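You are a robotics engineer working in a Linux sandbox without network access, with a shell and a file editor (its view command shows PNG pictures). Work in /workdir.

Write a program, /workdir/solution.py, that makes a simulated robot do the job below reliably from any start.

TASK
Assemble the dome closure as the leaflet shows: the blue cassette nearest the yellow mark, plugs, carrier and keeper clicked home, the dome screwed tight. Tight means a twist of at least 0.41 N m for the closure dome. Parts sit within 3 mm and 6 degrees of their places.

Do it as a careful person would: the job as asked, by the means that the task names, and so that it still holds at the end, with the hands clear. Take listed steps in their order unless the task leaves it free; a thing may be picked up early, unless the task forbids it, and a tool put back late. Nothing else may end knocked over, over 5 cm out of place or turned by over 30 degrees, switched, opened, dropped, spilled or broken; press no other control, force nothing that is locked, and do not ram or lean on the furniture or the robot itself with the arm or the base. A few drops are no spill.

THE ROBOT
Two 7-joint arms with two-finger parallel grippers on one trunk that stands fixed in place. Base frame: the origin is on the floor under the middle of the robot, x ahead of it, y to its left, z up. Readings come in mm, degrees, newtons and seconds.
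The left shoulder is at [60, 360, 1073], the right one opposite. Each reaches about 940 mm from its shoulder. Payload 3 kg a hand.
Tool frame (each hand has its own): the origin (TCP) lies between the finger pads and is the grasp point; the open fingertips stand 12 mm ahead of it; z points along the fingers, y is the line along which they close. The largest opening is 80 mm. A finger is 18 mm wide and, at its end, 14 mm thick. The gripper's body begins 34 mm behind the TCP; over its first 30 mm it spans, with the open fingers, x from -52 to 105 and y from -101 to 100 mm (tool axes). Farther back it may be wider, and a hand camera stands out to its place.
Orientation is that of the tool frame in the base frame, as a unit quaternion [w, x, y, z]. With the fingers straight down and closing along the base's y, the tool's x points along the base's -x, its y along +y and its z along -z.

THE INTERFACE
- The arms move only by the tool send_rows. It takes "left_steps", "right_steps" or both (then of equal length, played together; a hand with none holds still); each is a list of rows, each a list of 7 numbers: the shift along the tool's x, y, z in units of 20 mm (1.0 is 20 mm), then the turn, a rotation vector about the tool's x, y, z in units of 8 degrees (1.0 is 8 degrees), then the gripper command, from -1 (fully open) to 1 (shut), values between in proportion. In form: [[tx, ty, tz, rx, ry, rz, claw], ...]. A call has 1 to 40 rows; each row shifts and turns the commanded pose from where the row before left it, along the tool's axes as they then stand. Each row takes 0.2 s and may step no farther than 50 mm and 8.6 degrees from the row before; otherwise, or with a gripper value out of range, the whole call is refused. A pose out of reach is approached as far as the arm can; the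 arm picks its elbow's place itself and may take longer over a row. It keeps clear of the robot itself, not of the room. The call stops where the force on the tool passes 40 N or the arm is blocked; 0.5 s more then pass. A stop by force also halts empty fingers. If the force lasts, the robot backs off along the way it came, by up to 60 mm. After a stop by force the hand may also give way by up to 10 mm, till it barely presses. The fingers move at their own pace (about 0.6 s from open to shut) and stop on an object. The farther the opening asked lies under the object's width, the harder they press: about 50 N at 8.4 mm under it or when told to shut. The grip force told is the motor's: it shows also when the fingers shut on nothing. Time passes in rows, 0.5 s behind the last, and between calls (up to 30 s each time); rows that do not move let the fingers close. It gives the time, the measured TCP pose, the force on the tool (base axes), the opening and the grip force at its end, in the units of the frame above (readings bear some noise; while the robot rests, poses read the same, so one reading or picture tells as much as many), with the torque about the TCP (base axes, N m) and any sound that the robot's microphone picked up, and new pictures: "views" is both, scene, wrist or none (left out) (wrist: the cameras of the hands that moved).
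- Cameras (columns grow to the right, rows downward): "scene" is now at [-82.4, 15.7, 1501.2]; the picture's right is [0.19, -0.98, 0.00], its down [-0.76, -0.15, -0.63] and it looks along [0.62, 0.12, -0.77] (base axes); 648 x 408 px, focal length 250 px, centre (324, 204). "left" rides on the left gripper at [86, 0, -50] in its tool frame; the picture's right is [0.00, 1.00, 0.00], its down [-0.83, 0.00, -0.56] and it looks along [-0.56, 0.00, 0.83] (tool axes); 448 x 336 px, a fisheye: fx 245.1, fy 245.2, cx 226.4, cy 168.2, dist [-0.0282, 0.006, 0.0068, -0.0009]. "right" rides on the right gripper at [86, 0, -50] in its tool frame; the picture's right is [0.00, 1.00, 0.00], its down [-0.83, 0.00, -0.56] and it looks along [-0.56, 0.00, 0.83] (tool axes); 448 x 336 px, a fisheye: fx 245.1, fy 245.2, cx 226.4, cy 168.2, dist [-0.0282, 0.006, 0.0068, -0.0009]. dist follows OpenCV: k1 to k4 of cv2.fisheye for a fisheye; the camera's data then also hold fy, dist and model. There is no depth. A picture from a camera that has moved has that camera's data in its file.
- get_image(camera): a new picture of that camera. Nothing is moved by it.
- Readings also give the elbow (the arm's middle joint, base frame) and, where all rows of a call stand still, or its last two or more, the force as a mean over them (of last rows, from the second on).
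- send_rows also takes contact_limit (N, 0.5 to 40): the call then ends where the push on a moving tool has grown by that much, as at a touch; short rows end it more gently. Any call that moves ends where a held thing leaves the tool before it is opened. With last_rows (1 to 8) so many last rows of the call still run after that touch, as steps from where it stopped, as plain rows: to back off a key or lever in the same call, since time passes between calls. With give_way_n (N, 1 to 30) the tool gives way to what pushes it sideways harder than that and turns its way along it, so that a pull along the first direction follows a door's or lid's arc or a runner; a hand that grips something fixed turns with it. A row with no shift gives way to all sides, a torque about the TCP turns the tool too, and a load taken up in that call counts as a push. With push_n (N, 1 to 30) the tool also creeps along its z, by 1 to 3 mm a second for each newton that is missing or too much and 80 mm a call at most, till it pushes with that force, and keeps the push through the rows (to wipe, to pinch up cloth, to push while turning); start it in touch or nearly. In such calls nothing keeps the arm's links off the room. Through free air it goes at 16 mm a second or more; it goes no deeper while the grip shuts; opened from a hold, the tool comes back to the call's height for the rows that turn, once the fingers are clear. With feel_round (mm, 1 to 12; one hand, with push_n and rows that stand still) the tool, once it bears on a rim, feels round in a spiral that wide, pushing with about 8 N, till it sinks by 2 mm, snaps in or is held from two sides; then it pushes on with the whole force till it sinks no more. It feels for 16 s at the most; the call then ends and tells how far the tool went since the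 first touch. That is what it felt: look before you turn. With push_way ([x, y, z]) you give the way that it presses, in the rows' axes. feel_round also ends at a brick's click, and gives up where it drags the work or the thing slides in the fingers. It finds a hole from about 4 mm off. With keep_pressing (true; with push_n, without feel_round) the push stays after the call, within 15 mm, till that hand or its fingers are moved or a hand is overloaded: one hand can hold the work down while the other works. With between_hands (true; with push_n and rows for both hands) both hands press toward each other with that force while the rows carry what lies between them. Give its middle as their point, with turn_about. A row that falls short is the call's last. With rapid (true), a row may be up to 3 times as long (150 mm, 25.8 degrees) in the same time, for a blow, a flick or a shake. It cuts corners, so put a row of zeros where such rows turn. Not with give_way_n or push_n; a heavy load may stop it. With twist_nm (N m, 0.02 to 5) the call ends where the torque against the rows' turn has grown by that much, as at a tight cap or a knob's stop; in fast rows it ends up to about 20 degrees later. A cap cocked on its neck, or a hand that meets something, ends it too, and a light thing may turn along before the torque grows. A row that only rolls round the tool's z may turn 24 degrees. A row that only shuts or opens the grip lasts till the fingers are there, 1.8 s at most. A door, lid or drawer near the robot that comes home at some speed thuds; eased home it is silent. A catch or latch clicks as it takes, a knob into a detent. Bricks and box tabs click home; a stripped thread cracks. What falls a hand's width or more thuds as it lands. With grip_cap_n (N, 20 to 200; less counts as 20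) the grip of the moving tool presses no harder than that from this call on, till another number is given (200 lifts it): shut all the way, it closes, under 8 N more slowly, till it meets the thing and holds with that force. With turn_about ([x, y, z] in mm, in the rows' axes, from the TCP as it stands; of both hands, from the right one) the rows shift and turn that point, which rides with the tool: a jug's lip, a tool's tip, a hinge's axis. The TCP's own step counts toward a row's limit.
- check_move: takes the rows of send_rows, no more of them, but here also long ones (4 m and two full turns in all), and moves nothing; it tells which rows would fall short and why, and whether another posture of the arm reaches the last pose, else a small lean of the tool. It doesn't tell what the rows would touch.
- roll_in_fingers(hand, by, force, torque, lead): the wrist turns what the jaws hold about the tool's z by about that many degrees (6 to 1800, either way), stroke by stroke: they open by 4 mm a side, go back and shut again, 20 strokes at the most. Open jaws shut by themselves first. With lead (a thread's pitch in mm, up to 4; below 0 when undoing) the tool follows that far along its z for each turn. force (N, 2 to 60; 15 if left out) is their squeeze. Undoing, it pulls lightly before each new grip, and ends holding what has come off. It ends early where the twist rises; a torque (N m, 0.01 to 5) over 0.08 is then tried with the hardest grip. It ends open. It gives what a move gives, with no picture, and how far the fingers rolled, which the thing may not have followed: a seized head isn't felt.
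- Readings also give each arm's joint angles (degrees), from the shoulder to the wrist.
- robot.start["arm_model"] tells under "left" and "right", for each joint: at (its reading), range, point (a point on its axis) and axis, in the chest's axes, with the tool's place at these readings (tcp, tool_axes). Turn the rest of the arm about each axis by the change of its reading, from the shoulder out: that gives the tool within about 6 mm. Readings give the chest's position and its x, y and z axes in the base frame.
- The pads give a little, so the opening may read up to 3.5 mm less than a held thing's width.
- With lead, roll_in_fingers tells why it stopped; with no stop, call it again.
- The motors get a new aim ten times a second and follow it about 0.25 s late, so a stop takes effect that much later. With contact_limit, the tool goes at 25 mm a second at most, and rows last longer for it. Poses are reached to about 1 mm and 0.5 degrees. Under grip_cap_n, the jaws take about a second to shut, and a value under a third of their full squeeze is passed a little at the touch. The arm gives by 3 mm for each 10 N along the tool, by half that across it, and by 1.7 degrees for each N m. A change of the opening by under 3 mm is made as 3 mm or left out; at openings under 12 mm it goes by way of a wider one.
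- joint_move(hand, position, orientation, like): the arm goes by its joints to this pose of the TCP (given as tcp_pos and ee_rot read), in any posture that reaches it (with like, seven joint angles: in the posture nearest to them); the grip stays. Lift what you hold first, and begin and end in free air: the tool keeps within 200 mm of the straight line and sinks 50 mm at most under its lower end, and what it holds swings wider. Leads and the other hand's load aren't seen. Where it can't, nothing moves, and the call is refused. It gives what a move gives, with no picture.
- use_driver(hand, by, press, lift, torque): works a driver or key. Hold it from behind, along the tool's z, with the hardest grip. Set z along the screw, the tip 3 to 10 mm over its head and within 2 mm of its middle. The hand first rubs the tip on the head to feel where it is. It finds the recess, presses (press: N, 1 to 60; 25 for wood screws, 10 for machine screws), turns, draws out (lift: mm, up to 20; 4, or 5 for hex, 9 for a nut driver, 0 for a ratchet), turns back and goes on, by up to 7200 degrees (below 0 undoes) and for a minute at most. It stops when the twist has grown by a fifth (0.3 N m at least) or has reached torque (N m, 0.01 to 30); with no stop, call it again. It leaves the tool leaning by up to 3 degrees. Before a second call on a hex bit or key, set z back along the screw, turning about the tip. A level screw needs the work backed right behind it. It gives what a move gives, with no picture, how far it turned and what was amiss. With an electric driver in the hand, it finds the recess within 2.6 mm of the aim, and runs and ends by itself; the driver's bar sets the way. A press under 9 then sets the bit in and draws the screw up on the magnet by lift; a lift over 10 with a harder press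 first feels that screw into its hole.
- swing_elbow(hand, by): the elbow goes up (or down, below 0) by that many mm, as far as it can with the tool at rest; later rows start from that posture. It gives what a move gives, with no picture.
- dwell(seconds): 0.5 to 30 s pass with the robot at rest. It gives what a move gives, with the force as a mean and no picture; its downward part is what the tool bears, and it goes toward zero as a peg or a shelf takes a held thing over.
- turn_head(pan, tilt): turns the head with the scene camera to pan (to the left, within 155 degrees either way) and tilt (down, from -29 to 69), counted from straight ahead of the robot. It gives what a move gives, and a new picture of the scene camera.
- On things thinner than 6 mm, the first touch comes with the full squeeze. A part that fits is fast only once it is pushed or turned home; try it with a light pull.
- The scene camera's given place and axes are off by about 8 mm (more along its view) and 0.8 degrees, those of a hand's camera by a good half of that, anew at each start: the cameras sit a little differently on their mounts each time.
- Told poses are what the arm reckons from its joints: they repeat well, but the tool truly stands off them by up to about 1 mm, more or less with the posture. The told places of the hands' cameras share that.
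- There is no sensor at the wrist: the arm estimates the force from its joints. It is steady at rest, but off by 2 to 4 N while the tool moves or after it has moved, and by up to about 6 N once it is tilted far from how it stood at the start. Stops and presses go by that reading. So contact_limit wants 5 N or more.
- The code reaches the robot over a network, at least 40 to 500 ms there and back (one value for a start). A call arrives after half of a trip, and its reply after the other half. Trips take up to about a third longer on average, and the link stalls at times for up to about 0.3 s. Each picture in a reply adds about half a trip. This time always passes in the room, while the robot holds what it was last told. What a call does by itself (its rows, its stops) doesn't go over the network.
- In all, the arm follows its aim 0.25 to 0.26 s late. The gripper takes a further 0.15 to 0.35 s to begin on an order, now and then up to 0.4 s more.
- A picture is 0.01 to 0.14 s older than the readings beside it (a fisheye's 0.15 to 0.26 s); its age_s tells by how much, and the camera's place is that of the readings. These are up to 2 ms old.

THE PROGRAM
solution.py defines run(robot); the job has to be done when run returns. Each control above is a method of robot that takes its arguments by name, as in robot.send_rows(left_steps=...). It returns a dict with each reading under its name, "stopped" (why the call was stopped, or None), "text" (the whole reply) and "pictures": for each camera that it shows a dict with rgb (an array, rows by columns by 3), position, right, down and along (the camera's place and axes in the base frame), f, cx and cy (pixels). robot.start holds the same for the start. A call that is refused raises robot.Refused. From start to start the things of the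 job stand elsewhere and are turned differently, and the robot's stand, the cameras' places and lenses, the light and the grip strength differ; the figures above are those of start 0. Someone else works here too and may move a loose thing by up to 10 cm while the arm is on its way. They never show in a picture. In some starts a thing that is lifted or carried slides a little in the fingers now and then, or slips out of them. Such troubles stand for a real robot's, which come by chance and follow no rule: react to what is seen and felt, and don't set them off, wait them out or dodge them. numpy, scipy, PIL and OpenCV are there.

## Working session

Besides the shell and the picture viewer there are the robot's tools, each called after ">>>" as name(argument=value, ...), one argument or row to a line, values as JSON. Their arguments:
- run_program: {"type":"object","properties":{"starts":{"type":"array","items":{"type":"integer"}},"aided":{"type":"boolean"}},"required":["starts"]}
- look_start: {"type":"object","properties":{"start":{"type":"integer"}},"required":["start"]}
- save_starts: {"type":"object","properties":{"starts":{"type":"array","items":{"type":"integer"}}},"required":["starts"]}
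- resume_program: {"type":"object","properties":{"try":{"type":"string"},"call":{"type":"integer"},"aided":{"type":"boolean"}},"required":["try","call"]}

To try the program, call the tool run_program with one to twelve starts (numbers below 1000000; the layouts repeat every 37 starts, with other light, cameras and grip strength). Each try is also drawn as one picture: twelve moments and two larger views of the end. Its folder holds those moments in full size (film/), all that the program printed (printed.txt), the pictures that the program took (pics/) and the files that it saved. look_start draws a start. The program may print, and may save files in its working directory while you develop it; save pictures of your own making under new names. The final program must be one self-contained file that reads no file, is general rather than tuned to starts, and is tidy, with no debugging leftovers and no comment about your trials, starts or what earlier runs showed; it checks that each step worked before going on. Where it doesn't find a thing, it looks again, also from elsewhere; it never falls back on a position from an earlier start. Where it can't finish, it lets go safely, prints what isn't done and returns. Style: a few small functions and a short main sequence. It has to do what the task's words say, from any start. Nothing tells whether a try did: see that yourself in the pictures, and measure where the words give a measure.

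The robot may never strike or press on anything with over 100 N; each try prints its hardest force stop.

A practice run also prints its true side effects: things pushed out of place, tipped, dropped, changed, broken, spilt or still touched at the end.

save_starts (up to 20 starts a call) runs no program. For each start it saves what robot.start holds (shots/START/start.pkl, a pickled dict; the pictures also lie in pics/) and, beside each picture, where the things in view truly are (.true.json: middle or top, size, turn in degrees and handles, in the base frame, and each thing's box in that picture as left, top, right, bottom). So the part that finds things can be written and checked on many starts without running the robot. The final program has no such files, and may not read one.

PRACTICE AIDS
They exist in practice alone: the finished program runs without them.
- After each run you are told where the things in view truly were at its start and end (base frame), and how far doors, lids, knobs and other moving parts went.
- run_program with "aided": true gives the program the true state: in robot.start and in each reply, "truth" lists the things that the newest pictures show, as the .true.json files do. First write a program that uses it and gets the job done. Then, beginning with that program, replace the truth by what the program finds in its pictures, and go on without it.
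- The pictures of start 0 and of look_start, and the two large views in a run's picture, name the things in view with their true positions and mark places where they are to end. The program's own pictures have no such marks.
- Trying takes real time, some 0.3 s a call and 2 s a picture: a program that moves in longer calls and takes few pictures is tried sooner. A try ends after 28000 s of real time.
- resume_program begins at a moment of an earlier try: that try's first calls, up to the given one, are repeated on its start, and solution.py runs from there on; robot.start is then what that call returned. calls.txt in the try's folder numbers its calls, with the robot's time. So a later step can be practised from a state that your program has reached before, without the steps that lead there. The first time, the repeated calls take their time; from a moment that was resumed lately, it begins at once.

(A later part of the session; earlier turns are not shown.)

```bash
cd /workdir; sed -n 1,420p solution.py
```

```text
"""Assembles the dome closure: ring, plugs, carrier, cassettes, keeper, dome."""
import re
from collections import namedtuple
from contextlib import suppress
from copy import copy
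from functools import cached_property, lru_cache, reduce
from itertools import islice, permutations, product
from operator import itemgetter

import cv2
import numpy as np
from scipy.fft import irfft2, rfft2
from scipy.spatial.transform import Rotation


# ---------------------------------------------------------------- geometry
# Lengths are in mm, angles in degrees; a pose is a 4 x 4 matrix.

TABLE = 740.0
UP = np.array([0.0, 0.0, 1.0])
inv = np.linalg.inv


def unit(v):
    v = np.asarray(v, float)
    return v / np.maximum(np.linalg.norm(v, axis=-1, keepdims=True), 1e-9)


def shift(x=0.0, y=0.0, z=0.0):
    pose = np.eye(4)
    pose[:3, 3] = x, y, z
    return pose


def turn(x=0.0, y=0.0, z=0.0):
    pose = np.eye(4)
    pose[:3, :3] = cv2.Rodrigues(np.radians([float(x), float(y), float(z)]))[0]
    return pose


def nudge(six):
    return shift(*six[:3]) @ turn(*six[3:6])


def turn_between(a, b):
    """Rotation vector that takes pose a to pose b, in a's axes."""
    return Rotation.from_matrix(a[:3, :3].T @ b[:3, :3]).as_rotvec(degrees=True)


def apply(pose, points):
    return np.asarray(points, float) @ pose[:3, :3].T + pose[:3, 3]


def lifted(pose, height):
    return shift(z=height) @ pose


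def apart(a, b):
    """How far poses differ, with a degree counted as 2 mm."""
    return np.linalg.norm((a - b)[..., :3, :] * [81, 81, 81, 1], axis=(-2, -1))


def lean(pose):
    """How far a tool's fingers are from pointing straight down."""
    return np.degrees(np.arccos(np.clip(-pose[..., 2, 2], -1, 1)))


def box(x0, x1, y0, y1, z0, z1, solid=True, seen=True):
    low, high = np.array([x0, y0, z0], float), np.array([x1, y1, z1], float)
    return Block(False, (low + high) / 2, np.abs(high - low) / 2, solid, seen)


def cyl(r, z0, z1, x=0.0, y=0.0, solid=True, seen=True):
    return Block(True, np.array([x, y, (z0 + z1) / 2]), np.array([r, r, (z1 - z0) / 2]), solid, seen)


Block = namedtuple("Block", "round mid half solid seen")


class Shape:
    """Boxes and upright cylinders, added or cut away in turn; 'seen' ones give edges to match."""

    def __init__(self, *blocks):
        self.blocks = blocks
        low = np.min([b.mid - b.half for b in blocks], axis=0)
        high = np.max([b.mid + b.half for b in blocks], axis=0)
        self.mid, self.half = (low + high) / 2, (high - low) / 2
        self.cell = max(self.half.max() / 14, 1.2)

    def distance(self, points):
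        result = np.full(points.shape[:-1], 1e6)
        for b in self.blocks:
            d = np.abs(points - b.mid)
            if b.round:
                parts = [np.hypot(d[..., 0], d[..., 1]) - b.half[0], d[..., 2] - b.half[2]]
            else:
                parts = [d[..., i] - b.half[i] for i in range(3)]
            d = np.sqrt(sum(np.maximum(p, 0) ** 2 for p in parts)) + np.minimum(reduce(np.maximum, parts), 0)
            result = np.minimum(result, d) if b.solid else np.maximum(result, -d)
        return result

    def _spread(self, length):
        n = max(int(length / min(0.8 * self.cell, 2.5)), 1)
        return (np.arange(n) + 0.5) / n * 2 - 1

    @cached_property
    def creases(self):
        """Points on the sharp outer edges, and the edges' directions there."""
        points, ways = [], []
        for b in (b for b in self.blocks if b.seen):
            if b.round:
                for end, a in product((-1, 1), np.pi * self._spread(2 * np.pi * b.half[0])):
                    points.append(b.mid + b.half * [np.cos(a), np.sin(a), end])
                    ways.append([-np.sin(a), np.cos(a), 0])
                continue
            for axis, s, t in product(range(3), (-1, 1), (-1, 1)):
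                for u in self._spread(2 * b.half[axis]):
                    points.append(b.mid + b.half * np.roll([u, s, t], axis))
                    ways.append(np.eye(3)[axis])
        points, ways = np.array(points), np.array(ways)
        a = unit(np.cross(ways, UP) + np.abs(ways[:, 2:]) * [1, 0, 0])
        b = np.cross(ways, a)
        filled = sum(self.distance(points + 0.2 * (s * a + t * b)) < 0 for s, t in product((-1, 1), repeat=2))
        return points[filled == 1], ways[filled == 1]

    @cached_property
    def skin(self):
        """Points on the solid blocks' edges and flanks, for finding collisions."""
        points = []
        for b in (b for b in self.blocks if b.solid):
            if b.round:
                angles, heights = np.arange(24) * np.pi / 12, np.linspace(-1, 1, 2 + int(b.half[2] / 10))
                points += [b.mid + b.half * [np.cos(a), np.sin(a), h] for a, h in product(angles, heights)]
            else:
                points += [b.mid + b.half * np.roll([u, s, t], axis) for axis, s, t in product(range(3), (-1, 1), (-1, 1))
                           for u in np.linspace(-1, 1, 3 + int(b.half[axis] / 5))]
        return np.array(points)

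    @cached_property
    def cloud(self):
        """Points that lie densely over the whole surface, for drawing silhouettes."""
        grid = np.stack(np.meshgrid(*(np.linspace(m - h, m + h, 2 + int(3 * h / self.cell))
                                      for m, h in zip(self.mid, self.half - 0.2))), -1).reshape(-1, 3)
        return grid[np.abs(self.distance(grid) / self.cell + 0.4) < 0.4]

    @cached_property
    def facets(self):
        """Some points scattered over the outer surface, and the normals there."""
        points = self.mid + (self.half + 1) * np.random.default_rng(0).uniform(-1, 1, (20000, 3))
        points = points[np.abs(self.distance(points) - 0.5) < 0.5]
        normals = unit(np.transpose([self.distance(points + d) - self.distance(points - d) for d in 0.1 * np.eye(3)]))
        points -= 1.3 * normals
        outer = ((normals * (points - self.mid)).sum(1) > 0) & (self.distance(points) < -0.1)
        return points[outer][:200], normals[outer][:200]

    def gap(self, pose, other, other_pose, enough=40.0):
        """The distance to another shape (below 0 where they overlap), counted up to 'enough'."""
        result, relative = enough, inv(other_pose) @ pose
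        for a, b, a_in_b in ((self, other, relative), (other, self, inv(relative))):
            points = apply(a_in_b, a.skin)
            near = (np.abs(points - b.mid) < b.half + result).all(1)
            result = b.distance(points[near]).min(initial=result)
        return result

    def levelled(self, pose):
        """The pose, tipped about the shape's middle till it lies on its nearest side."""
        axis = max([*pose[:3, :3].T, *-pose[:3, :3].T], key=itemgetter(2))
        tip = turn(*unit(np.cross(axis, UP)) * np.degrees(np.arccos(min(axis[2], 1))))
        return shift(*apply(pose, self.mid)) @ tip @ shift(*-apply(pose, self.mid)) @ pose

    def grounded(self, pose):
        """The pose, raised or lowered till the shape just touches the table."""
        return lifted(pose, TABLE - apply(pose, self.skin)[:, 2].min())

    def outline(self, eye):
        """The creases, and the cylinders' flanks as seen from the eye."""
        points, ways = map(list, self.creases)
        for b in (b for b in self.blocks if b.round and b.solid and b.seen):
            d = eye[:2] - b.mid[:2]
            if np.hypot(*d) > 1.05 * b.half[0]:
                for side, u in product((-1, 1), self._spread(2 * b.half[2])):
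                    a = np.arctan2(d[1], d[0]) + side * np.arccos(b.half[0] / np.hypot(*d))
                    points.append(b.mid + b.half * [np.cos(a), np.sin(a), u])
                    ways.append(UP)
        return np.array(points), np.array(ways)

    def crossed(self, starts, ways, reach):
        """Whether each ray passes through the shape within its reach."""
        ways = np.where(np.abs(ways) < 1e-9, 1e-9, ways)
        a, b = (self.mid - self.half - starts) / ways, (self.mid + self.half - starts) / ways
        enter = np.maximum(np.minimum(a, b).max(1), 0)
        leave = np.minimum(np.maximum(a, b).min(1), reach)
        hit = enter < leave
        depth = enter[hit, None] + (leave - enter)[hit, None] * np.linspace(0.02, 1, 40) ** 1.6
        hit[hit] = (self.distance(starts[hit, None] + depth[..., None] * ways[hit, None]) < -0.12).any(1)
        return hit


# ---------------------------------------------------------------- the parts
# Each part's frame has its origin under its middle and stands as the part is assembled.
# The base's lugs lie along its x; its yellow mark is on the -y side.

BASE = Shape(
    cyl(45, 0, 16, seen=False), cyl(53, 16, 23.6, seen=False), cyl(42, 23.6, 42, seen=False),
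    box(-57, 57, -11, 11, 4, 23.6, seen=False), box(-93, 93, -11, 11, 4, 23.6),
    cyl(3.9, 4, 23.6, x=82.1, solid=False), cyl(3.9, 4, 23.6, x=-82.1, solid=False),
    cyl(40, 42, 44.3), box(-32.2, 32.2, -18.2, 18.2, 44.3, 52), box(-30.5, 30.5, -16.5, 16.5, 44.3, 52, solid=False),
    *(cyl(r, 44.3, 51.2, y=y, solid=r > 8) for y in (-29, 29) for r in (9.2, 7.2)))
RING = Shape(cyl(49, 0, 8), cyl(42.9, 0, 8, solid=False))
PLUG = Shape(cyl(6, 0, 7.9), cyl(7.95, 7.9, 21.5))
CARRIER = Shape(box(-29, 29, -15, 15, 0, 67.6), box(-21.1, 21.1, -15, 15, 9.5, 67.6, solid=False))
CASSETTE = Shape(box(-24.5, 24.5, -3, 3, 0, 79.8))
KEEPER = Shape(box(-27.9, 27.9, -15.4, 15.4, 0, 13.7), box(-25.4, 25.4, -12.9, 12.9, 0, 10, solid=False))
DOME = Shape(cyl(47, 0, 116), cyl(43.7, 0, 112, solid=False), cyl(47, 116, 118, seen=False),
             cyl(41, 118, 125, seen=False), cyl(31, 125, 130, seen=False), cyl(21.9, 130, 144))
STAND = Shape(box(-36, 36, -64, 64, 0, 8), *(box(-28.2, 28.2, y - 6.5, y + 6.5, 8, 26) for y in (-42, 0, 42)))
LEAFLET = Shape(box(-210.3, 210.3, 0, 2, 3.5, 306.5), box(-210, 210, 2, 80, 40, 290, seen=False),
                *(box(-201, 201, 0, 0.5, z, z + 87, solid=False) for z in (11.5, 99.5, 187.5)))

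# The edges of one finger that its hand's camera sees, from the face of its pad.
FINGER_EDGES = np.array([
    [8.59, 1.01, 9.23, 8.69, 8.01, 9.28], [8.79, 9.48, -4.5, 8.55, 9.47, 8.49],
    [-8.93, 1.0, -5.83, -9.05, 6.99, -5.91], [7.0, 8.13, -6.32, -7.0, 8.12, -6.31],
    [8.84, 9.2, -8.18, 9.8, 15.78, -19.65], [8.74, 14.31, 8.0, 8.73, 14.47, -3.99],
    [9.22, 16.03, -7.35, 9.74, 24.23, -20.49], [-9.46, 9.18, -8.14, -10.39, 14.56, -17.22]]).reshape(-1, 2, 3)
CAMERA_MOUNT = shift(86, 0, -50.6) @ turn(y=-34.2) @ turn(z=90)


class Fingers(Shape):
    """A hand's fingers and body, in its tool frame."""

    def __init__(self, opening):
        self.pad = opening / 2
        steps = ((0, 15.5, -7, 12.2), (7, 22, -16, -7), (11, 27, -36, -16))
        super().__init__(box(-22, 22, -103, 103, -110, -33),
                         *(box(-10, 10, s * (self.pad + a - 0.5), s * (self.pad + b), z0, z1)
                           for s in (-1, 1) for a, b, z0, z1 in steps))

    def outline(self, eye):
        ends = FINGER_EDGES + [0, self.pad, 0]
        a, b = np.concatenate([ends, ends * [1, -1, 1]]).transpose(1, 0, 2)
        t = np.linspace(0, 1, 10)[:, None, None]
        return (a + t * (b - a)).reshape(-1, 3), np.tile(unit(b - a), (10, 1))


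# ---------------------------------------------------------------- measuring poses in pictures

CREASE = 0.3
Fit = namedtuple("Fit", "pose quality count")


def sample(image, pixels, how=cv2.INTER_CUBIC):
    p = np.atleast_2d(*np.clip(np.moveaxis(pixels, -1, 0), -1e4, 1e4).astype(np.float32))
    return cv2.remap(image, *p, how, borderMode=cv2.BORDER_REPLICATE)


def tints(rgb):
    """Each pixel's lightness, redness and blueness against the table's, which is the warmest common colour."""
    values = np.log(rgb + 4) @ np.float32([[1 / 12, 1, 0], [1 / 12, -1, -1], [1 / 12, 0, 1]])
    bright, reds, blues = values[values[..., 0] > 0.9], np.arange(-0.1, 0.24, 0.01), np.arange(-0.33, 0.02, 0.01)
    counts = cv2.GaussianBlur(np.histogram2d(*bright.T[1:], [reds, blues])[0], (0, 0), 1.5)
    blue, red = cv2.minMaxLoc(counts * np.exp(5 * reds[1:, None] - 10 * blues[1:]))[3]
    table = bright[np.linalg.norm(bright[:, 1:] - [reds[red], blues[blue]], axis=1) < 0.04]
    return np.maximum(values - np.median(table if len(table) else values[0], 0), np.float32([-0.3, -9, -9]))


class View:
    """A hand camera's picture with its pose, and the shapes (with their poses) that may hide things in it."""

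    def __init__(self, picture, pose, blockers=()):
        self.lens, self.pose, self.eye, self.blockers = picture, pose, pose[:3, 3], list(blockers)
        self.rgb = cv2.GaussianBlur(picture["rgb"].astype(np.float32), (0, 0), 0.7)
        self.tints, self.twins = tints(self.rgb), []

    def toward(self, thing, *blockers):
        """This view, with all the other things as blockers too."""
        view = copy(self)
        view.blockers = [*self.blockers, *blockers, *((t.shape, t.pose) for t in thing.others)]
        return view

    def only_for(self, thing):
        """Likewise, and other things of about its colour also blank out what lies before them."""
        view = self.toward(thing)
        view.twins = [t.shape for t in thing.others if np.linalg.norm(np.subtract(t.colour, thing.colour)) < 0.3]
        return view

    def project(self, points):
        lens, c = self.lens, (points - self.eye) @ self.pose[:3, :3]
        r = np.hypot(c[..., 0], c[..., 1])
        angle = np.arctan2(r, c[..., 2])
        scale = angle * np.polyval([*lens["dist"][::-1], 1], np.minimum(angle, 1.5) ** 2) / np.maximum(r, 1e-9)
        return c[..., :2] * scale[..., None] * [lens["f"], lens["fy"]] + [lens["cx"], lens["cy"]]

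    def shows(self, pixels):
        middle = np.array(self.rgb.shape[1::-1]) / 2
        return (np.abs(pixels - middle) < middle - 4).all(-1) & (np.linalg.norm(pixels - middle, axis=-1) < 240)

    def likeness(self, points, *colours):
        """How much the picture has one of these colours where the points lie, from 0 to 1."""
        seen, best = sample(self.tints, self.project(points)), 0
        for colour in colours:
            scale = np.minimum(np.linalg.norm(seen, axis=-1), 0.6 * np.linalg.norm(colour)) if any(colour) else 0.15
            best = np.maximum(best, 1 / (1 + (np.linalg.norm(seen - colour, axis=-1) / (scale + 1e-6)) ** 4))
        return best

    def hidden(self, points, blockers):
        ways, reach = unit(self.eye - points), np.linalg.norm(self.eye - points, axis=1)
        result = np.zeros(len(points), bool)
        for shape, pose in blockers:
            result |= shape.crossed(apply(inv(pose), points), ways @ pose[:3, :3], reach)
        return result

    @cached_property
    def depths(self):
        """Roughly how far each pixel sees before one of the known things is in the way."""
        result = np.full(self.rgb.shape[:2], 1e4, np.float32)
        for shape, pose in self.blockers:
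            points = apply(pose, shape.cloud)
            pixels, far = self.project(points), np.linalg.norm(points - self.eye, axis=1)
            keep = self.shows(pixels)
            if keep.any():
                own = np.full_like(result, 1e4)
                column, row = pixels[keep].astype(int).T
                np.minimum.at(own, (row, column), np.float32(far[keep]) * (shape not in self.twins))
                dot = int(shape.cell * self.lens["f"] / np.median(far[keep]) * 0.45) * 2 + 3
                result = np.minimum(result, cv2.erode(own, np.ones((dot, dot))))
        return result

    def sees(self, points):
        pixels, far = self.project(points), np.linalg.norm(points - self.eye, axis=-1)
        return self.shows(pixels) & (sample(self.depths, pixels, cv2.INTER_NEAREST) > far)

    def edges(self, shape, pose):
        """The shape's visible edge points (in its frame), their pixels, the edges' normals there, and their weights.

        An edge counts for less where it is foreshortened, and where it is only a crease within the outline.
        """
        eye = apply(inv(pose), self.eye)
        points, ways = shape.outline(eye)
        pixels, rays = self.project(apply(pose, points)), unit(points - eye)
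        along = self.project(apply(pose, points + 0.1 * ways)) - pixels
        keep, weights = self.shows(pixels), np.ones(len(points))
        if not isinstance(shape, Fingers):
            keep[keep] = ~self.hidden(apply(pose, points[keep]), [(shape, pose), *self.blockers])
            weights = np.linalg.norm(np.cross(ways, rays), axis=1) * np.where(shape.distance(points + rays) < 0, CREASE, 1)
        return points[keep], pixels[keep], unit(along[keep])[:, ::-1] * [-1, 1], weights[keep]

    def contrast(self, pixels, normals, span):
        """Colour change per pixel along each normal, at half-pixel offsets within the span."""
        offsets = np.arange(-2 * span - 1, 2 * span + 2) / 2
        line = pixels[:, None] + offsets[:, None] * normals[:, None]
        side = normals[:, None, ::-1] * [1, -1]
        profile = sum(sample(self.rgb, line + k * side) for k in (-1, 0, 1)) / 3
        return offsets[1:-1], np.linalg.norm(profile[:, 2:] - profile[:, :-2], axis=2)


def nearest_edges(offsets, contrast, reach):
    """For each profile, the offset of the likeliest edge and a weight for its strength."""
    before, at, after = contrast[:, :-2], contrast[:, 1:-1], contrast[:, 2:]
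    score = at / (at + 15) * ((at > before) & (at >= after)) * np.exp(-0.5 * (offsets[1:-1] / reach) ** 2)
    pick = np.arange(len(score)), score.argmax(1)
    a, b, c = before[pick], at[pick], after[pick]
    fine = np.clip(0.25 * (a - c) / np.minimum(a - 2 * b + c, -1e-6), -0.25, 0.25)
    return offsets[1:-1][pick[1]] + fine, b ** 2 / (b ** 2 + 10 ** 2) * (score[pick] > 0)


def linearise(sights, place, x, span):
    """Contrast profiles across the model's edges, how each edge moves with the six freedoms, and its share."""
    profiles, slopes, shares = [], [], []
    for view, shape, offset in sights:
        points, pixels, normals, weights = view.edges(shape, place(x) @ offset)
        if len(points):
            offsets, contrast = view.contrast(pixels, normals, span)
            moved = [view.project(apply(place(x + 0.01 * d) @ offset, points)) for d in np.eye(6)]
            profiles.append(contrast)
            slopes.append(((np.array(moved) - pixels) * normals).sum(-1).T / 0.01)
            shares += list(weights)
    return (offsets, np.vstack(profiles), np.vstack(slopes), np.divide(shares, sum(shares))) if profiles else None


def best_guess(offsets, contrast, slopes, shares, slack):
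    """Of many random displacements, the one that lays the most model edges on picture edges."""
    peaks = cv2.dilate(contrast, np.ones((1, 5))) <= contrast
    score = cv2.GaussianBlur((peaks * contrast / (contrast + 15)).astype(np.float32), (11, 1), 2.2) * 5.5
    rng, best = np.random.default_rng(0), np.zeros(6)
    for spread in (1.0, 0.25):
        tries = best + rng.normal(size=(2500, 6)) * slack * spread * np.linspace(0, 1.3, 2500)[:, None] ** 0.5
        column = np.clip(np.rint((tries @ slopes.T - offsets[0]) * 2).astype(int), 0, len(offsets) - 1)
        total = score[np.arange(len(score)), column] @ shares - 0.004 * ((tries / slack) ** 2).sum(1)
        best = tries[total.argmax()]
    return best


def refine(sights, pose, frame, slack, search=16, worth=25):
    """Fits a pose to the edges in the sights (view, shape, offset); slack is its doubt along and about frame's axes.

    Neighbouring edge points err alike, so together they count for no more than 'worth' separate ones.
    """
    slack, rest, x = np.array(slack, float), inv(frame) @ pose, np.zeros(6)

    def place(x):
        return frame @ nudge(x) @ rest

    model = linearise(sights, place, x, search) if search else None
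    if model:
        x = best_guess(*model, slack)
    for reach in (2.0, 1.3, 0.9, 0.9):
        model = linearise(sights, place, x, 5)
        if not model:
            return Fit(pose, 0.0, 0)
        found, strength = nearest_edges(*model[:2], reach)
        slopes, shares, step = *model[2:], np.zeros(6)
        for _ in range(5):
            doubt = (1 + ((slopes @ step - found) / (0.6 * reach)) ** 2) ** 2
            weight = 1.2 * min(worth, len(found)) * shares * strength / doubt
            normal = slopes.T @ (slopes * weight[:, None]) + np.diag(slack ** -2)
            step = np.linalg.solve(normal, slopes.T @ (weight * found) - x / slack ** 2)
        x = x + step
    agree = np.abs(slopes @ step - found) < 0.8
    return Fit(place(x), float(shares @ (strength * agree)), len(found))
```

```bash
cd /workdir; sed -n 420,800p solution.py
```

```text
    return Fit(place(x), float(shares @ (strength * agree)), len(found))


# ---------------------------------------------------------------- the arms

DOWN = turn(y=180)
HAND = Shape(box(-21, 21, -103, 103, -112, -34), box(-52, -21, -18, 18, -86, -46), cyl(48, -290, -112),
             box(21, 106, -22, 22, -90, -47), box(106, 119, -22, 22, -90, -62))


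class Trouble(Exception):
    """A step did not go as it should."""


class Moved(Trouble):
    """A thing is no longer where it was seen."""


class Lost(Trouble):
    """A thing isn't seen anywhere."""


class Refused(Trouble):
    """The robot won't make a move."""


class Chain:
    """An arm's kinematics, for many postures at once."""

    def __init__(self, model, chest, outward):
        self.rest = np.radians(model["at"])
        self.low, self.high = np.radians(model["range"]).T
        self.low[3] = max(self.low[3], np.radians(20))  # the elbow is stretched out before its stop
        self.points, self.axes = np.add(model["point"], chest), unit(model["axis"])
        self.points[5] -= 90 * outward * self.axes[5]  # in the wrist's housing, which stands out on the inner side
        self.tool = shift(*np.add(model["tcp"], chest))
        self.tool[:3, :3] = Rotation.from_matrix(np.transpose(model["tool_axes"])).as_matrix()

    def forward(self, angles):
        """Tool poses, and a point on and the direction of each joint's axis."""
        pose, points, axes = np.tile(np.eye(4), (len(angles), 1, 1)), [], []
        for point, axis, angle in zip(self.points, self.axes, (angles - self.rest).T[..., None, None]):
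            points.append(pose[:, :3, :3] @ point + pose[:, :3, 3])
            axes.append(pose[:, :3, :3] @ axis)
            k = np.cross(np.eye(3), axis)
            pose[:, :3, :3] = pose[:, :3, :3] @ (np.eye(3) + np.sin(angle) * k + (1 - np.cos(angle)) * k @ k)
            pose[:, :3, 3] = points[-1] - pose[:, :3, :3] @ point
        return pose @ self.tool, np.stack(points, 1), np.stack(axes, 1)

    def strain(self, angles):
        """A cost that grows near the joints' limits and as the elbow swings out, and its slope."""
        half = (self.high - self.low) / 2
        u, swing = (angles - self.low) / half - 1, angles * [0, 0, 1, 0, 0, 0, 0]
        return (2 * u ** 8 + 0.1 * u ** 2 + 0.3 * swing ** 2).sum(1), (16 * u ** 7 + 0.2 * u) / half + 0.6 * swing

    def solve(self, goals, angles):
        """Joint angles for the goals, found from the given ones, and their strain (inf if out of reach)."""
        for ease in [0.12] * 30 + [0] * 6:
            pose, points, axes = self.forward(angles)
            twist = Rotation.from_matrix(goals[:, :3, :3] @ pose[:, :3, :3].transpose(0, 2, 1)).as_rotvec()
            error = np.hstack([(goals - pose)[:, :3, 3] / 300, twist])
            moves = np.concatenate([np.cross(axes, pose[:, None, :3, 3] - points) / 300, axes], 2)
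            step = -ease * self.strain(angles)[1].clip(-1, 1)
            rest = error - (step[:, None] @ moves)[:, 0]
            step += (moves @ np.linalg.solve(moves.transpose(0, 2, 1) @ moves + 0.002 * np.eye(6), rest[..., None]))[..., 0]
            step /= np.maximum(1, np.abs(step).max(1, keepdims=True) / 0.5)
            angles = np.clip(angles + step, self.low + 0.12, self.high - 0.12)
        return angles, np.where(np.linalg.norm(error, axis=1) < 0.003, self.strain(angles)[0], np.inf)

    def postures(self, goals):
        """The least strained joint angles for each goal, and that strain."""
        seeds = self.rest * [1, 1, 0, 1, 0, 1, 0] + np.radians([[0] * 6 + [roll] for roll in (-150, -45, 60)])
        angles, strain = self.solve(np.repeat(goals, 3, axis=0), np.tile(seeds, (len(goals), 1)))
        best = np.arange(len(goals)) * 3 + strain.reshape(-1, 3).argmin(1)
        return angles[best], strain[best]


@lru_cache(maxsize=None)
def fingers(opening):
    return Fingers(opening)


def clearance(things, tool, opening, joints=None, load=None):
    """The least distance of a hand, its forearm (given the joints' points) and its load from the things."""
    bodies = [(HAND, tool), (fingers(round(opening)), tool)] + ([(load.shape, tool @ load.in_hand)] if load else [])
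    least = min(apply(tool, HAND.skin)[:, 2].min() - TABLE, 40)
    for thing in (t for t in things if t.pose is not None and t is not load):
        for shape, pose in bodies:
            least = shape.gap(pose, thing.shape, thing.pose, least) if least > 0 else least
        for end, radius in () if joints is None else ((joints[4], 85), (joints[5], 65)):
            forearm = apply(inv(thing.pose), np.linspace(joints[3], end, 8))
            least = min(least, thing.shape.distance(forearm).min() - radius, end[2] - TABLE - radius)
    return least


class Arm:
    """One arm: its readings, its camera and its moves among the things."""

    def __init__(self, robot, side, things, sounds):
        self.robot, self.side, self.things, self.sounds, self.reply = robot, side, things, sounds, robot.start
        self.outward = 1 if side == "left" else -1
        self.chain = Chain(robot.start["arm_model"][side], robot.start["chest position"], self.outward)
        self.mount, self.opening, self.load, self.tried = CAMERA_MOUNT, 80.0, None, []
        self.home = shift(300, 660 * self.outward, 1130) @ DOWN

    def read(self, name):
        return np.array(self.reply[f"{self.side}_{name}"], float)

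    @property
    def pose(self):
        pose = shift(*self.read("tcp_pos"))
        pose[:3, :3] = Rotation.from_quat(np.roll(self.read("ee_rot"), -1)).as_matrix()
        return pose

    @property
    def width(self):
        return float(self.read("width"))

    @property
    def angles(self):
        return np.radians(self.read("joint angles"))

    @property
    def clicked(self):
        """Whether the part that was taken last has clicked home, and hasn't popped out since."""
        return self.sounds[-1:] not in ([], ["pop"])

    def order(self, control, **arguments):
        """Calls one of the robot's controls; returns why it was stopped, if so."""
        try:
            self.reply = control(**arguments)
        except self.robot.Refused as refusal:
            raise Refused(str(refusal))
        self.sounds.extend(re.findall("snap|click|pop", str(self.reply.get("heard"))))
        if self.load:
            self.load.pose = self.pose @ self.load.in_hand
            if "left the tool" in str(self.reply["stopped"]):
                raise Trouble(f"the {self.load.name} has slipped out of the fingers")
        return self.reply["stopped"]

    def send(self, steps, **options):
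        """Plays steps (mm and degrees, in the tool's axes); returns why they were stopped, if so."""
        claw = float(np.clip(1 - self.opening / 40, -1, 1))
        rows = [[*map(float, np.divide(step, [20, 20, 20, 8, 8, 8])), claw] for step in steps]
        return self.order(self.robot.send_rows, **{f"{self.side}_steps": rows}, **options)

    def grip(self, opening, **options):
        self.opening = min(opening, 80.0)
        self.send([np.zeros(6)], **options)
        return self.width

    def glide(self, *goals, pace=25.0, **options):
        """Moves the tool in straight lines through the goals, by 'pace' mm a row; returns why it stopped, if so."""
        steps = []
        for start, goal in zip((self.pose, *goals), goals):
            way, twist = (inv(start) @ goal)[:3, 3], turn_between(start, goal)
            n = int(max(np.linalg.norm(way) / pace, np.linalg.norm(twist) / 8.4)) + 1
            steps += [np.r_[apply(turn(*-twist * i / n), way), twist] / n for i in range(n)]
        for first in range(0, len(steps), 40):
            if self.send(steps[first:first + 40], **options):
                break
        return self.reply["stopped"]

    def move(self, *goals, **options):
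        """Glides through the goals and makes sure of arriving; a hand that was pressing gets there at the second go."""
        stopped = self.glide(*goals, **options)
        if not stopped and apart(self.pose, goals[-1]) > 3:
            stopped = self.glide(goals[-1], **options)
        if stopped or apart(self.pose, goals[-1]) > 8:
            raise Trouble(stopped or f"the {self.side} arm falls short")

    def push(self, force):
        """Presses straight down with this force for a moment."""
        self.send([np.zeros(6)] * 7, push_n=force, push_way=(-self.pose[2, :3]).tolist())

    def look(self):
        self.send([np.zeros(6)], views="wrist")
        return View(self.reply["pictures"][self.side], self.pose @ self.mount, [(fingers(round(self.width)), self.pose)])

    def headroom(self, tool, joints):
        """How far a pose on the way must be raised to pass everything."""
        for rise in range(0, 330, 15):
            pose = lifted(tool, rise)
            lowest = apply(pose @ self.load.in_hand, self.load.shape.skin)[:, 2].min() if self.load else np.inf
            if min(lowest, pose[2, 3] - 25) > TABLE + 12 and \
                    clearance(self.things, pose, self.width, joints + rise * UP, self.load) > 18:
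                return rise
        raise Trouble("no free way")

    def route(self, goal, angles, straight):
        """Stops on the way to the goal, no higher than need be, and their postures."""
        start = self.pose
        legs = 1 + int(max(np.linalg.norm((goal - start)[:3, 3]) / 160, np.abs(angles - self.angles).max() / 0.7))
        postures = np.linspace(self.angles, angles, 5 * legs + 1)
        path, joints, _ = self.chain.forward(postures)
        offsets = straight * (np.linspace(start[:3, 3], goal[:3, 3], len(path)) - path[:, :3, 3])
        path[:, :3, 3] += offsets
        path[0], path[-1] = start, goal
        rises = [self.headroom(*at) for at in zip(path, joints + offsets[:, None])]
        floor = path[::5, 2, 3] + [max(rises[max(k - 4, 0):k + 5]) for k in range(0, len(path), 5)]
        path[::5, 2, 3] = np.minimum(np.maximum.accumulate(floor), np.maximum.accumulate(floor[::-1])[::-1])
        return path[::5], postures[::5]

    def travel(self, goal, angles=None):
        """Goes over the things to the goal, in short legs so that the arm takes the planned postures."""
        angles = self.chain.postures(goal[None])[0][0] if angles is None else angles
        stops, postures = self.route(goal, angles, straight=True)
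        if np.isinf(self.chain.solve(stops, postures)[1]).any():
            stops, postures = self.route(goal, angles, straight=False)
        if self.glide(stops[0]):
            raise Trouble(self.reply["stopped"])
        for stop, posture in zip(stops[1:], postures[1:]):
            self.swing(stop, posture)
        self.move(goal, pace=15, contact_limit=12)

    def swing(self, goal, angles):
        """Goes to the goal by the joints, in the posture nearest to these angles; if that is refused, by rows."""
        quaternion = np.roll(Rotation.from_matrix(goal[:3, :3]).as_quat(), 1)
        try:
            stopped = self.order(self.robot.joint_move, hand=self.side, position=goal[:3, 3].tolist(),
                                 orientation=quaternion.tolist(), like=np.degrees(angles).tolist())
        except Refused:
            stopped = self.glide(goal, contact_limit=15)
        if stopped:
            raise Trouble(stopped)

    @property
    def parked(self):
        return apart(self.pose, self.home) < 20

    def park(self):
        if not self.parked:
            self.travel(self.home)

    def calibrate(self):
        """Finds how the camera sits on the hand from the edges of its own fingers, turning from a busy background."""
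        for heading in (0, -50, 50, -100, 100):
            if heading:
                self.travel(shift(450, 300 * self.outward, 1080) @ turn(z=heading) @ DOWN)
            sights = []
            for opening in (20, 50, 80):
                self.grip(opening)
                sights.append((View(self.look().lens, CAMERA_MOUNT), Fingers(self.width), np.eye(4)))
            starts = (CAMERA_MOUNT @ shift(*offset) @ inv(CAMERA_MOUNT)
                      for offset in product((-9, -3, 3, 9), (-9, -3, 3, 9), range(-18, 19, 6)))
            fit = max((refine(sights, start, CAMERA_MOUNT, [4, 4, 4, 0.4, 0.4, 0.4], worth=500) for start in starts),
                      key=lambda f: f.quality)
            if fit.quality > 0.66:
                self.mount = inv(fit.pose) @ CAMERA_MOUNT
                return
        raise Trouble(f"the {self.side} camera doesn't show its fingers")


# ---------------------------------------------------------------- ways to hold and move a part

# A grip's pose is the tool's, in the part's frame; one that is 'for_turning' doesn't serve to set the part in.
# A kind of part may be put down in its 'rests' and may also have fallen into its 'falls'; let go in one of its 'tips',
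# it sinks onto its nearest side. It looks the same in all its 'likes'.
# Counted up from its seat, it enters at 'entry', has room for the fingers at 'drop', and is guided from 'catch'.
# One that clicks home has a 'press': the fingertips on its top.
Grip = namedtuple("Grip", "pose width opening cost for_turning", defaults=[False])
Kind = namedtuple("Kind", "shape rests falls likes grips entry drop catch press tips",
                  defaults=([], [np.eye(4)], [], 0, 0, 0, None, []))
Way = namedtuple("Way", "cost arm grip tool angles")
Move = namedtuple("Move", "cost pick goal")


def grips(frame, width, opening, pitches, cost=0.0, for_turning=False):
    """Grips that close along the frame's y, pitched about it; below 0 the camera is on the lower side."""
    return [Grip(frame @ turn(y=pitch) @ DOWN, width, opening, cost + abs(pitch) / 500, for_turning) for pitch in pitches]


UPRIGHT, ACROSS, ENDWISE, HALF_TURN = np.eye(4), turn(z=90), turn(x=-90), turn(z=180)
ROUND, TWO_WAY = [turn(z=angle) for angle in range(0, 360, 15)], [UPRIGHT, HALF_TURN]
EITHER_END = TWO_WAY + [shift(z=79.8) @ turn(x=180) @ like for like in TWO_WAY]
KINDS = {
    "leaflet": Kind(LEAFLET, [turn(x=-29.5)]),
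    "stand": Kind(STAND, [UPRIGHT], [], TWO_WAY),
    "base": Kind(BASE, [UPRIGHT], [], TWO_WAY,
                 grips(shift(85, 0, 20), 22, 42, [50, 55]) + grips(shift(-85, 0, 20), 22, 42, [-10, -19, -32])),
    "ring": Kind(RING, [UPRIGHT], [], ROUND,
                 grips(shift(0, 46, 13.7), 6, 26, [0]) + grips(shift(0, 46, 16), 6, 26, [25], 0.5), entry=28, drop=28),
    "plug": Kind(PLUG, [shift(z=7.9) @ turn(y=90)], [UPRIGHT, shift(z=21.1) @ turn(y=180)], ROUND,
                 grips(shift(z=22), 15.8, 32, [-45, 0]) +
                 grips(shift(z=14.5), 15.8, 32, [-65, -90, 90, 115, 135, -132], 0.2) +
                 grips(shift(z=10.5) @ ENDWISE, 21.3, 38, [0], 0.3) +
                 grips(shift(z=10.5) @ ENDWISE @ HALF_TURN, 21.3, 38, [0], 0.3),
                 entry=7, drop=3, catch=4, press=Grip(shift(z=33.7) @ DOWN, 1, 0, 0), tips=[turn(y=112)]),
    "carrier": Kind(CARRIER, [shift(z=15) @ turn(x=90), UPRIGHT], [shift(z=29) @ turn(y=90)], TWO_WAY,
                    grips(shift(z=57) @ ACROSS, 58, 76, [-45, 0]) +
                    grips(shift(z=30) @ ACROSS, 58, 76, [-65, -90, 90, 115, 135]) +
                    grips(shift(0, 6, 4.8) @ ENDWISE, 9.5, 26, [0, 30], 0.3) +
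                    grips(shift(0, 6, 4.8) @ ENDWISE @ HALF_TURN, 9.5, 26, [0, 30], 0.3),
                    entry=8, catch=8.5, press=Grip(shift(z=79.8) @ ACROSS @ DOWN, 38, 38, 0)),
    "cassette": Kind(CASSETTE, [UPRIGHT, shift(z=3) @ turn(x=90)], [shift(z=8), shift(z=24.5) @ turn(y=90)], EITHER_END,
                     grips(shift(0, -6, 74) @ ACROSS, 49, 64, [0]) + grips(shift(0, 6, 74) @ ACROSS, 49, 64, [0]) +
                     grips(shift(0, 12, 80) @ ACROSS, 49, 64, [-45], 0.5) + grips(shift(0, 11, 40) @ ACROSS, 49, 64, [-90]) +
                     grips(shift(-22, 0, 40), 6, 26, [-90], 1.0) + grips(shift(z=74), 6, 26, [0], 2.5) +
                     grips(shift(0, 11, 70) @ ACROSS, 49, 60, [-90], 0.6),
                     entry=58, catch=12, tips=[turn(x=20) @ turn(y=90)]),
    "keeper": Kind(KEEPER, [UPRIGHT], [shift(z=15.4) @ turn(x=90)], TWO_WAY,
                   grips(shift(z=13.7), 31, 48, [0, 20, 40]) + grips(shift(z=13.7) @ ACROSS, 56, 74, [0, 20, 40], 0.1) +
                   grips(shift(z=7) @ ACROSS, 56, 74, [-45, -90, -127], 1.0, for_turning=True) +
                   grips(shift(z=3) @ ACROSS, 56, 74, [180], 4.0, for_turning=True),
                   entry=12, catch=4.5, press=Grip(shift(z=25.9) @ ACROSS @ DOWN, 16, 16, 0),
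                   tips=[turn(x=22), turn(x=97), turn(x=180)]),
    "dome": Kind(DOME, [UPRIGHT, shift(z=47) @ turn(y=90)], [], ROUND,
                 grips(shift(z=143.7), 46, 62, [0]) + grips(shift(z=146.5), 46, 62, [-25, -45, -65]) +
                 grips(shift(-8, 0, 141), 46, 62, [-90], 0.3) + grips(shift(0, 45.3, 1), 3.5, 24, [120, 135, 150], 1.5),
                 entry=100, catch=9),
}
TAN, BLACK, GREY, WHITE = (0, 0, 0), (-0.27, -0.08, 0.2), (-0.05, -0.09, 0.18), (0.08, -0.07, 0.15)
RED, ORANGE, GREEN, BLUE = (-0.14, 0.7, 0.07), (-0.12, 0.4, -0.18), (-0.16, -0.5, -0.19), (-0.18, -0.4, 0.55)


class Thing:
    """One of the things on the table; its seat is its assembled pose in the base's frame."""

    def __init__(self, things, name, kind, colour, seat=None):
        self.things, self.name, self.kind, self.colour, self.seat = things, name, KINDS[kind], colour, seat
        self.shape, self.pose, self.mounted, self.grip, self.in_hand = self.kind.shape, None, {}, None, None
        self.astray, self.misses = False, 0  # whether it may have fallen; how often in a row a hand has failed to take it
        things.append(self)

    @property
    def others(self):
        return [t for t in self.things if t not in self.pieces and t.pose is not None]

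    @property
    def pieces(self):
        """The thing and all that is mounted on it, with their poses in its frame."""
        return {self: UPRIGHT, **self.mounted}

    @property
    def middle(self):
        return apply(self.pose, self.shape.mid)

    def put(self, pose):
        for piece, offset in self.pieces.items():
            piece.pose = pose @ offset

    def supposing(self, pose, question):
        """The answer to a question if the thing had this pose."""
        before = self.pose
        self.put(pose)
        answer = question()
        self.put(before)
        return answer


def off_table(tool, opening):
    """The tool pose, raised as far as its fingertips need."""
    corners = list(product((-9, 9), (-opening / 2 - 14, opening / 2 + 14), [12.2]))
    return lifted(tool, max(TABLE + 1.5 - apply(tool, corners)[:, 2].min(), 0))


def workable(arm, tool):
    """Whether the wrist is clear of both shoulders, and the hand's lean and its jaws' slant suit its height."""
    height, (x, y, _) = tool[2, 3] - TABLE, apply(tool, -200 * UP)
    own, other = (np.hypot(x - 60, y - 360 * side) for side in (arm.outward, -arm.outward))
    return own > 190 and other > 260 and \
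        lean(tool) < (92 if height > 120 else 68) and abs(tool[2, 1]) < (0.72 if height > 35 else 0.15)


def best_way(arm, thing, grip, tools, opening, rise):
    """Of these tool poses, the one that the arm can come to and leave most easily, and has tried least; None if none."""
    tools = np.array([off_table(t, opening) for t in tools if workable(arm, t)])
    if not len(tools):
        return None
    angles, strain = arm.chain.postures(tools)
    if np.isfinite(strain).any():
        near = np.concatenate([tools @ shift(z=-50), lifted(tools, rise)])
        strain = np.maximum(strain, arm.chain.solve(near, np.tile(angles, (2, 1)))[1].reshape(2, -1).max(0))
    for tool in arm.tried:
        strain += 0.5 * (apart(tools, tool) < 50) + 0.3 * (np.linalg.norm((tools - tool)[:, :3, 3], axis=1) < 50)
    others, best = [t for t in arm.things if t is not thing], None
    for k in np.argsort(strain)[:np.isfinite(strain).sum()]:
        if best and best.cost < strain[k] + 0.1:
            break
        tool, joints = tools[k], arm.chain.forward(angles[k:k + 1])[1][0]
        room = min(clearance(others, tool, opening, joints), clearance(others, tool, grip.width - 1) + 0.5)
```

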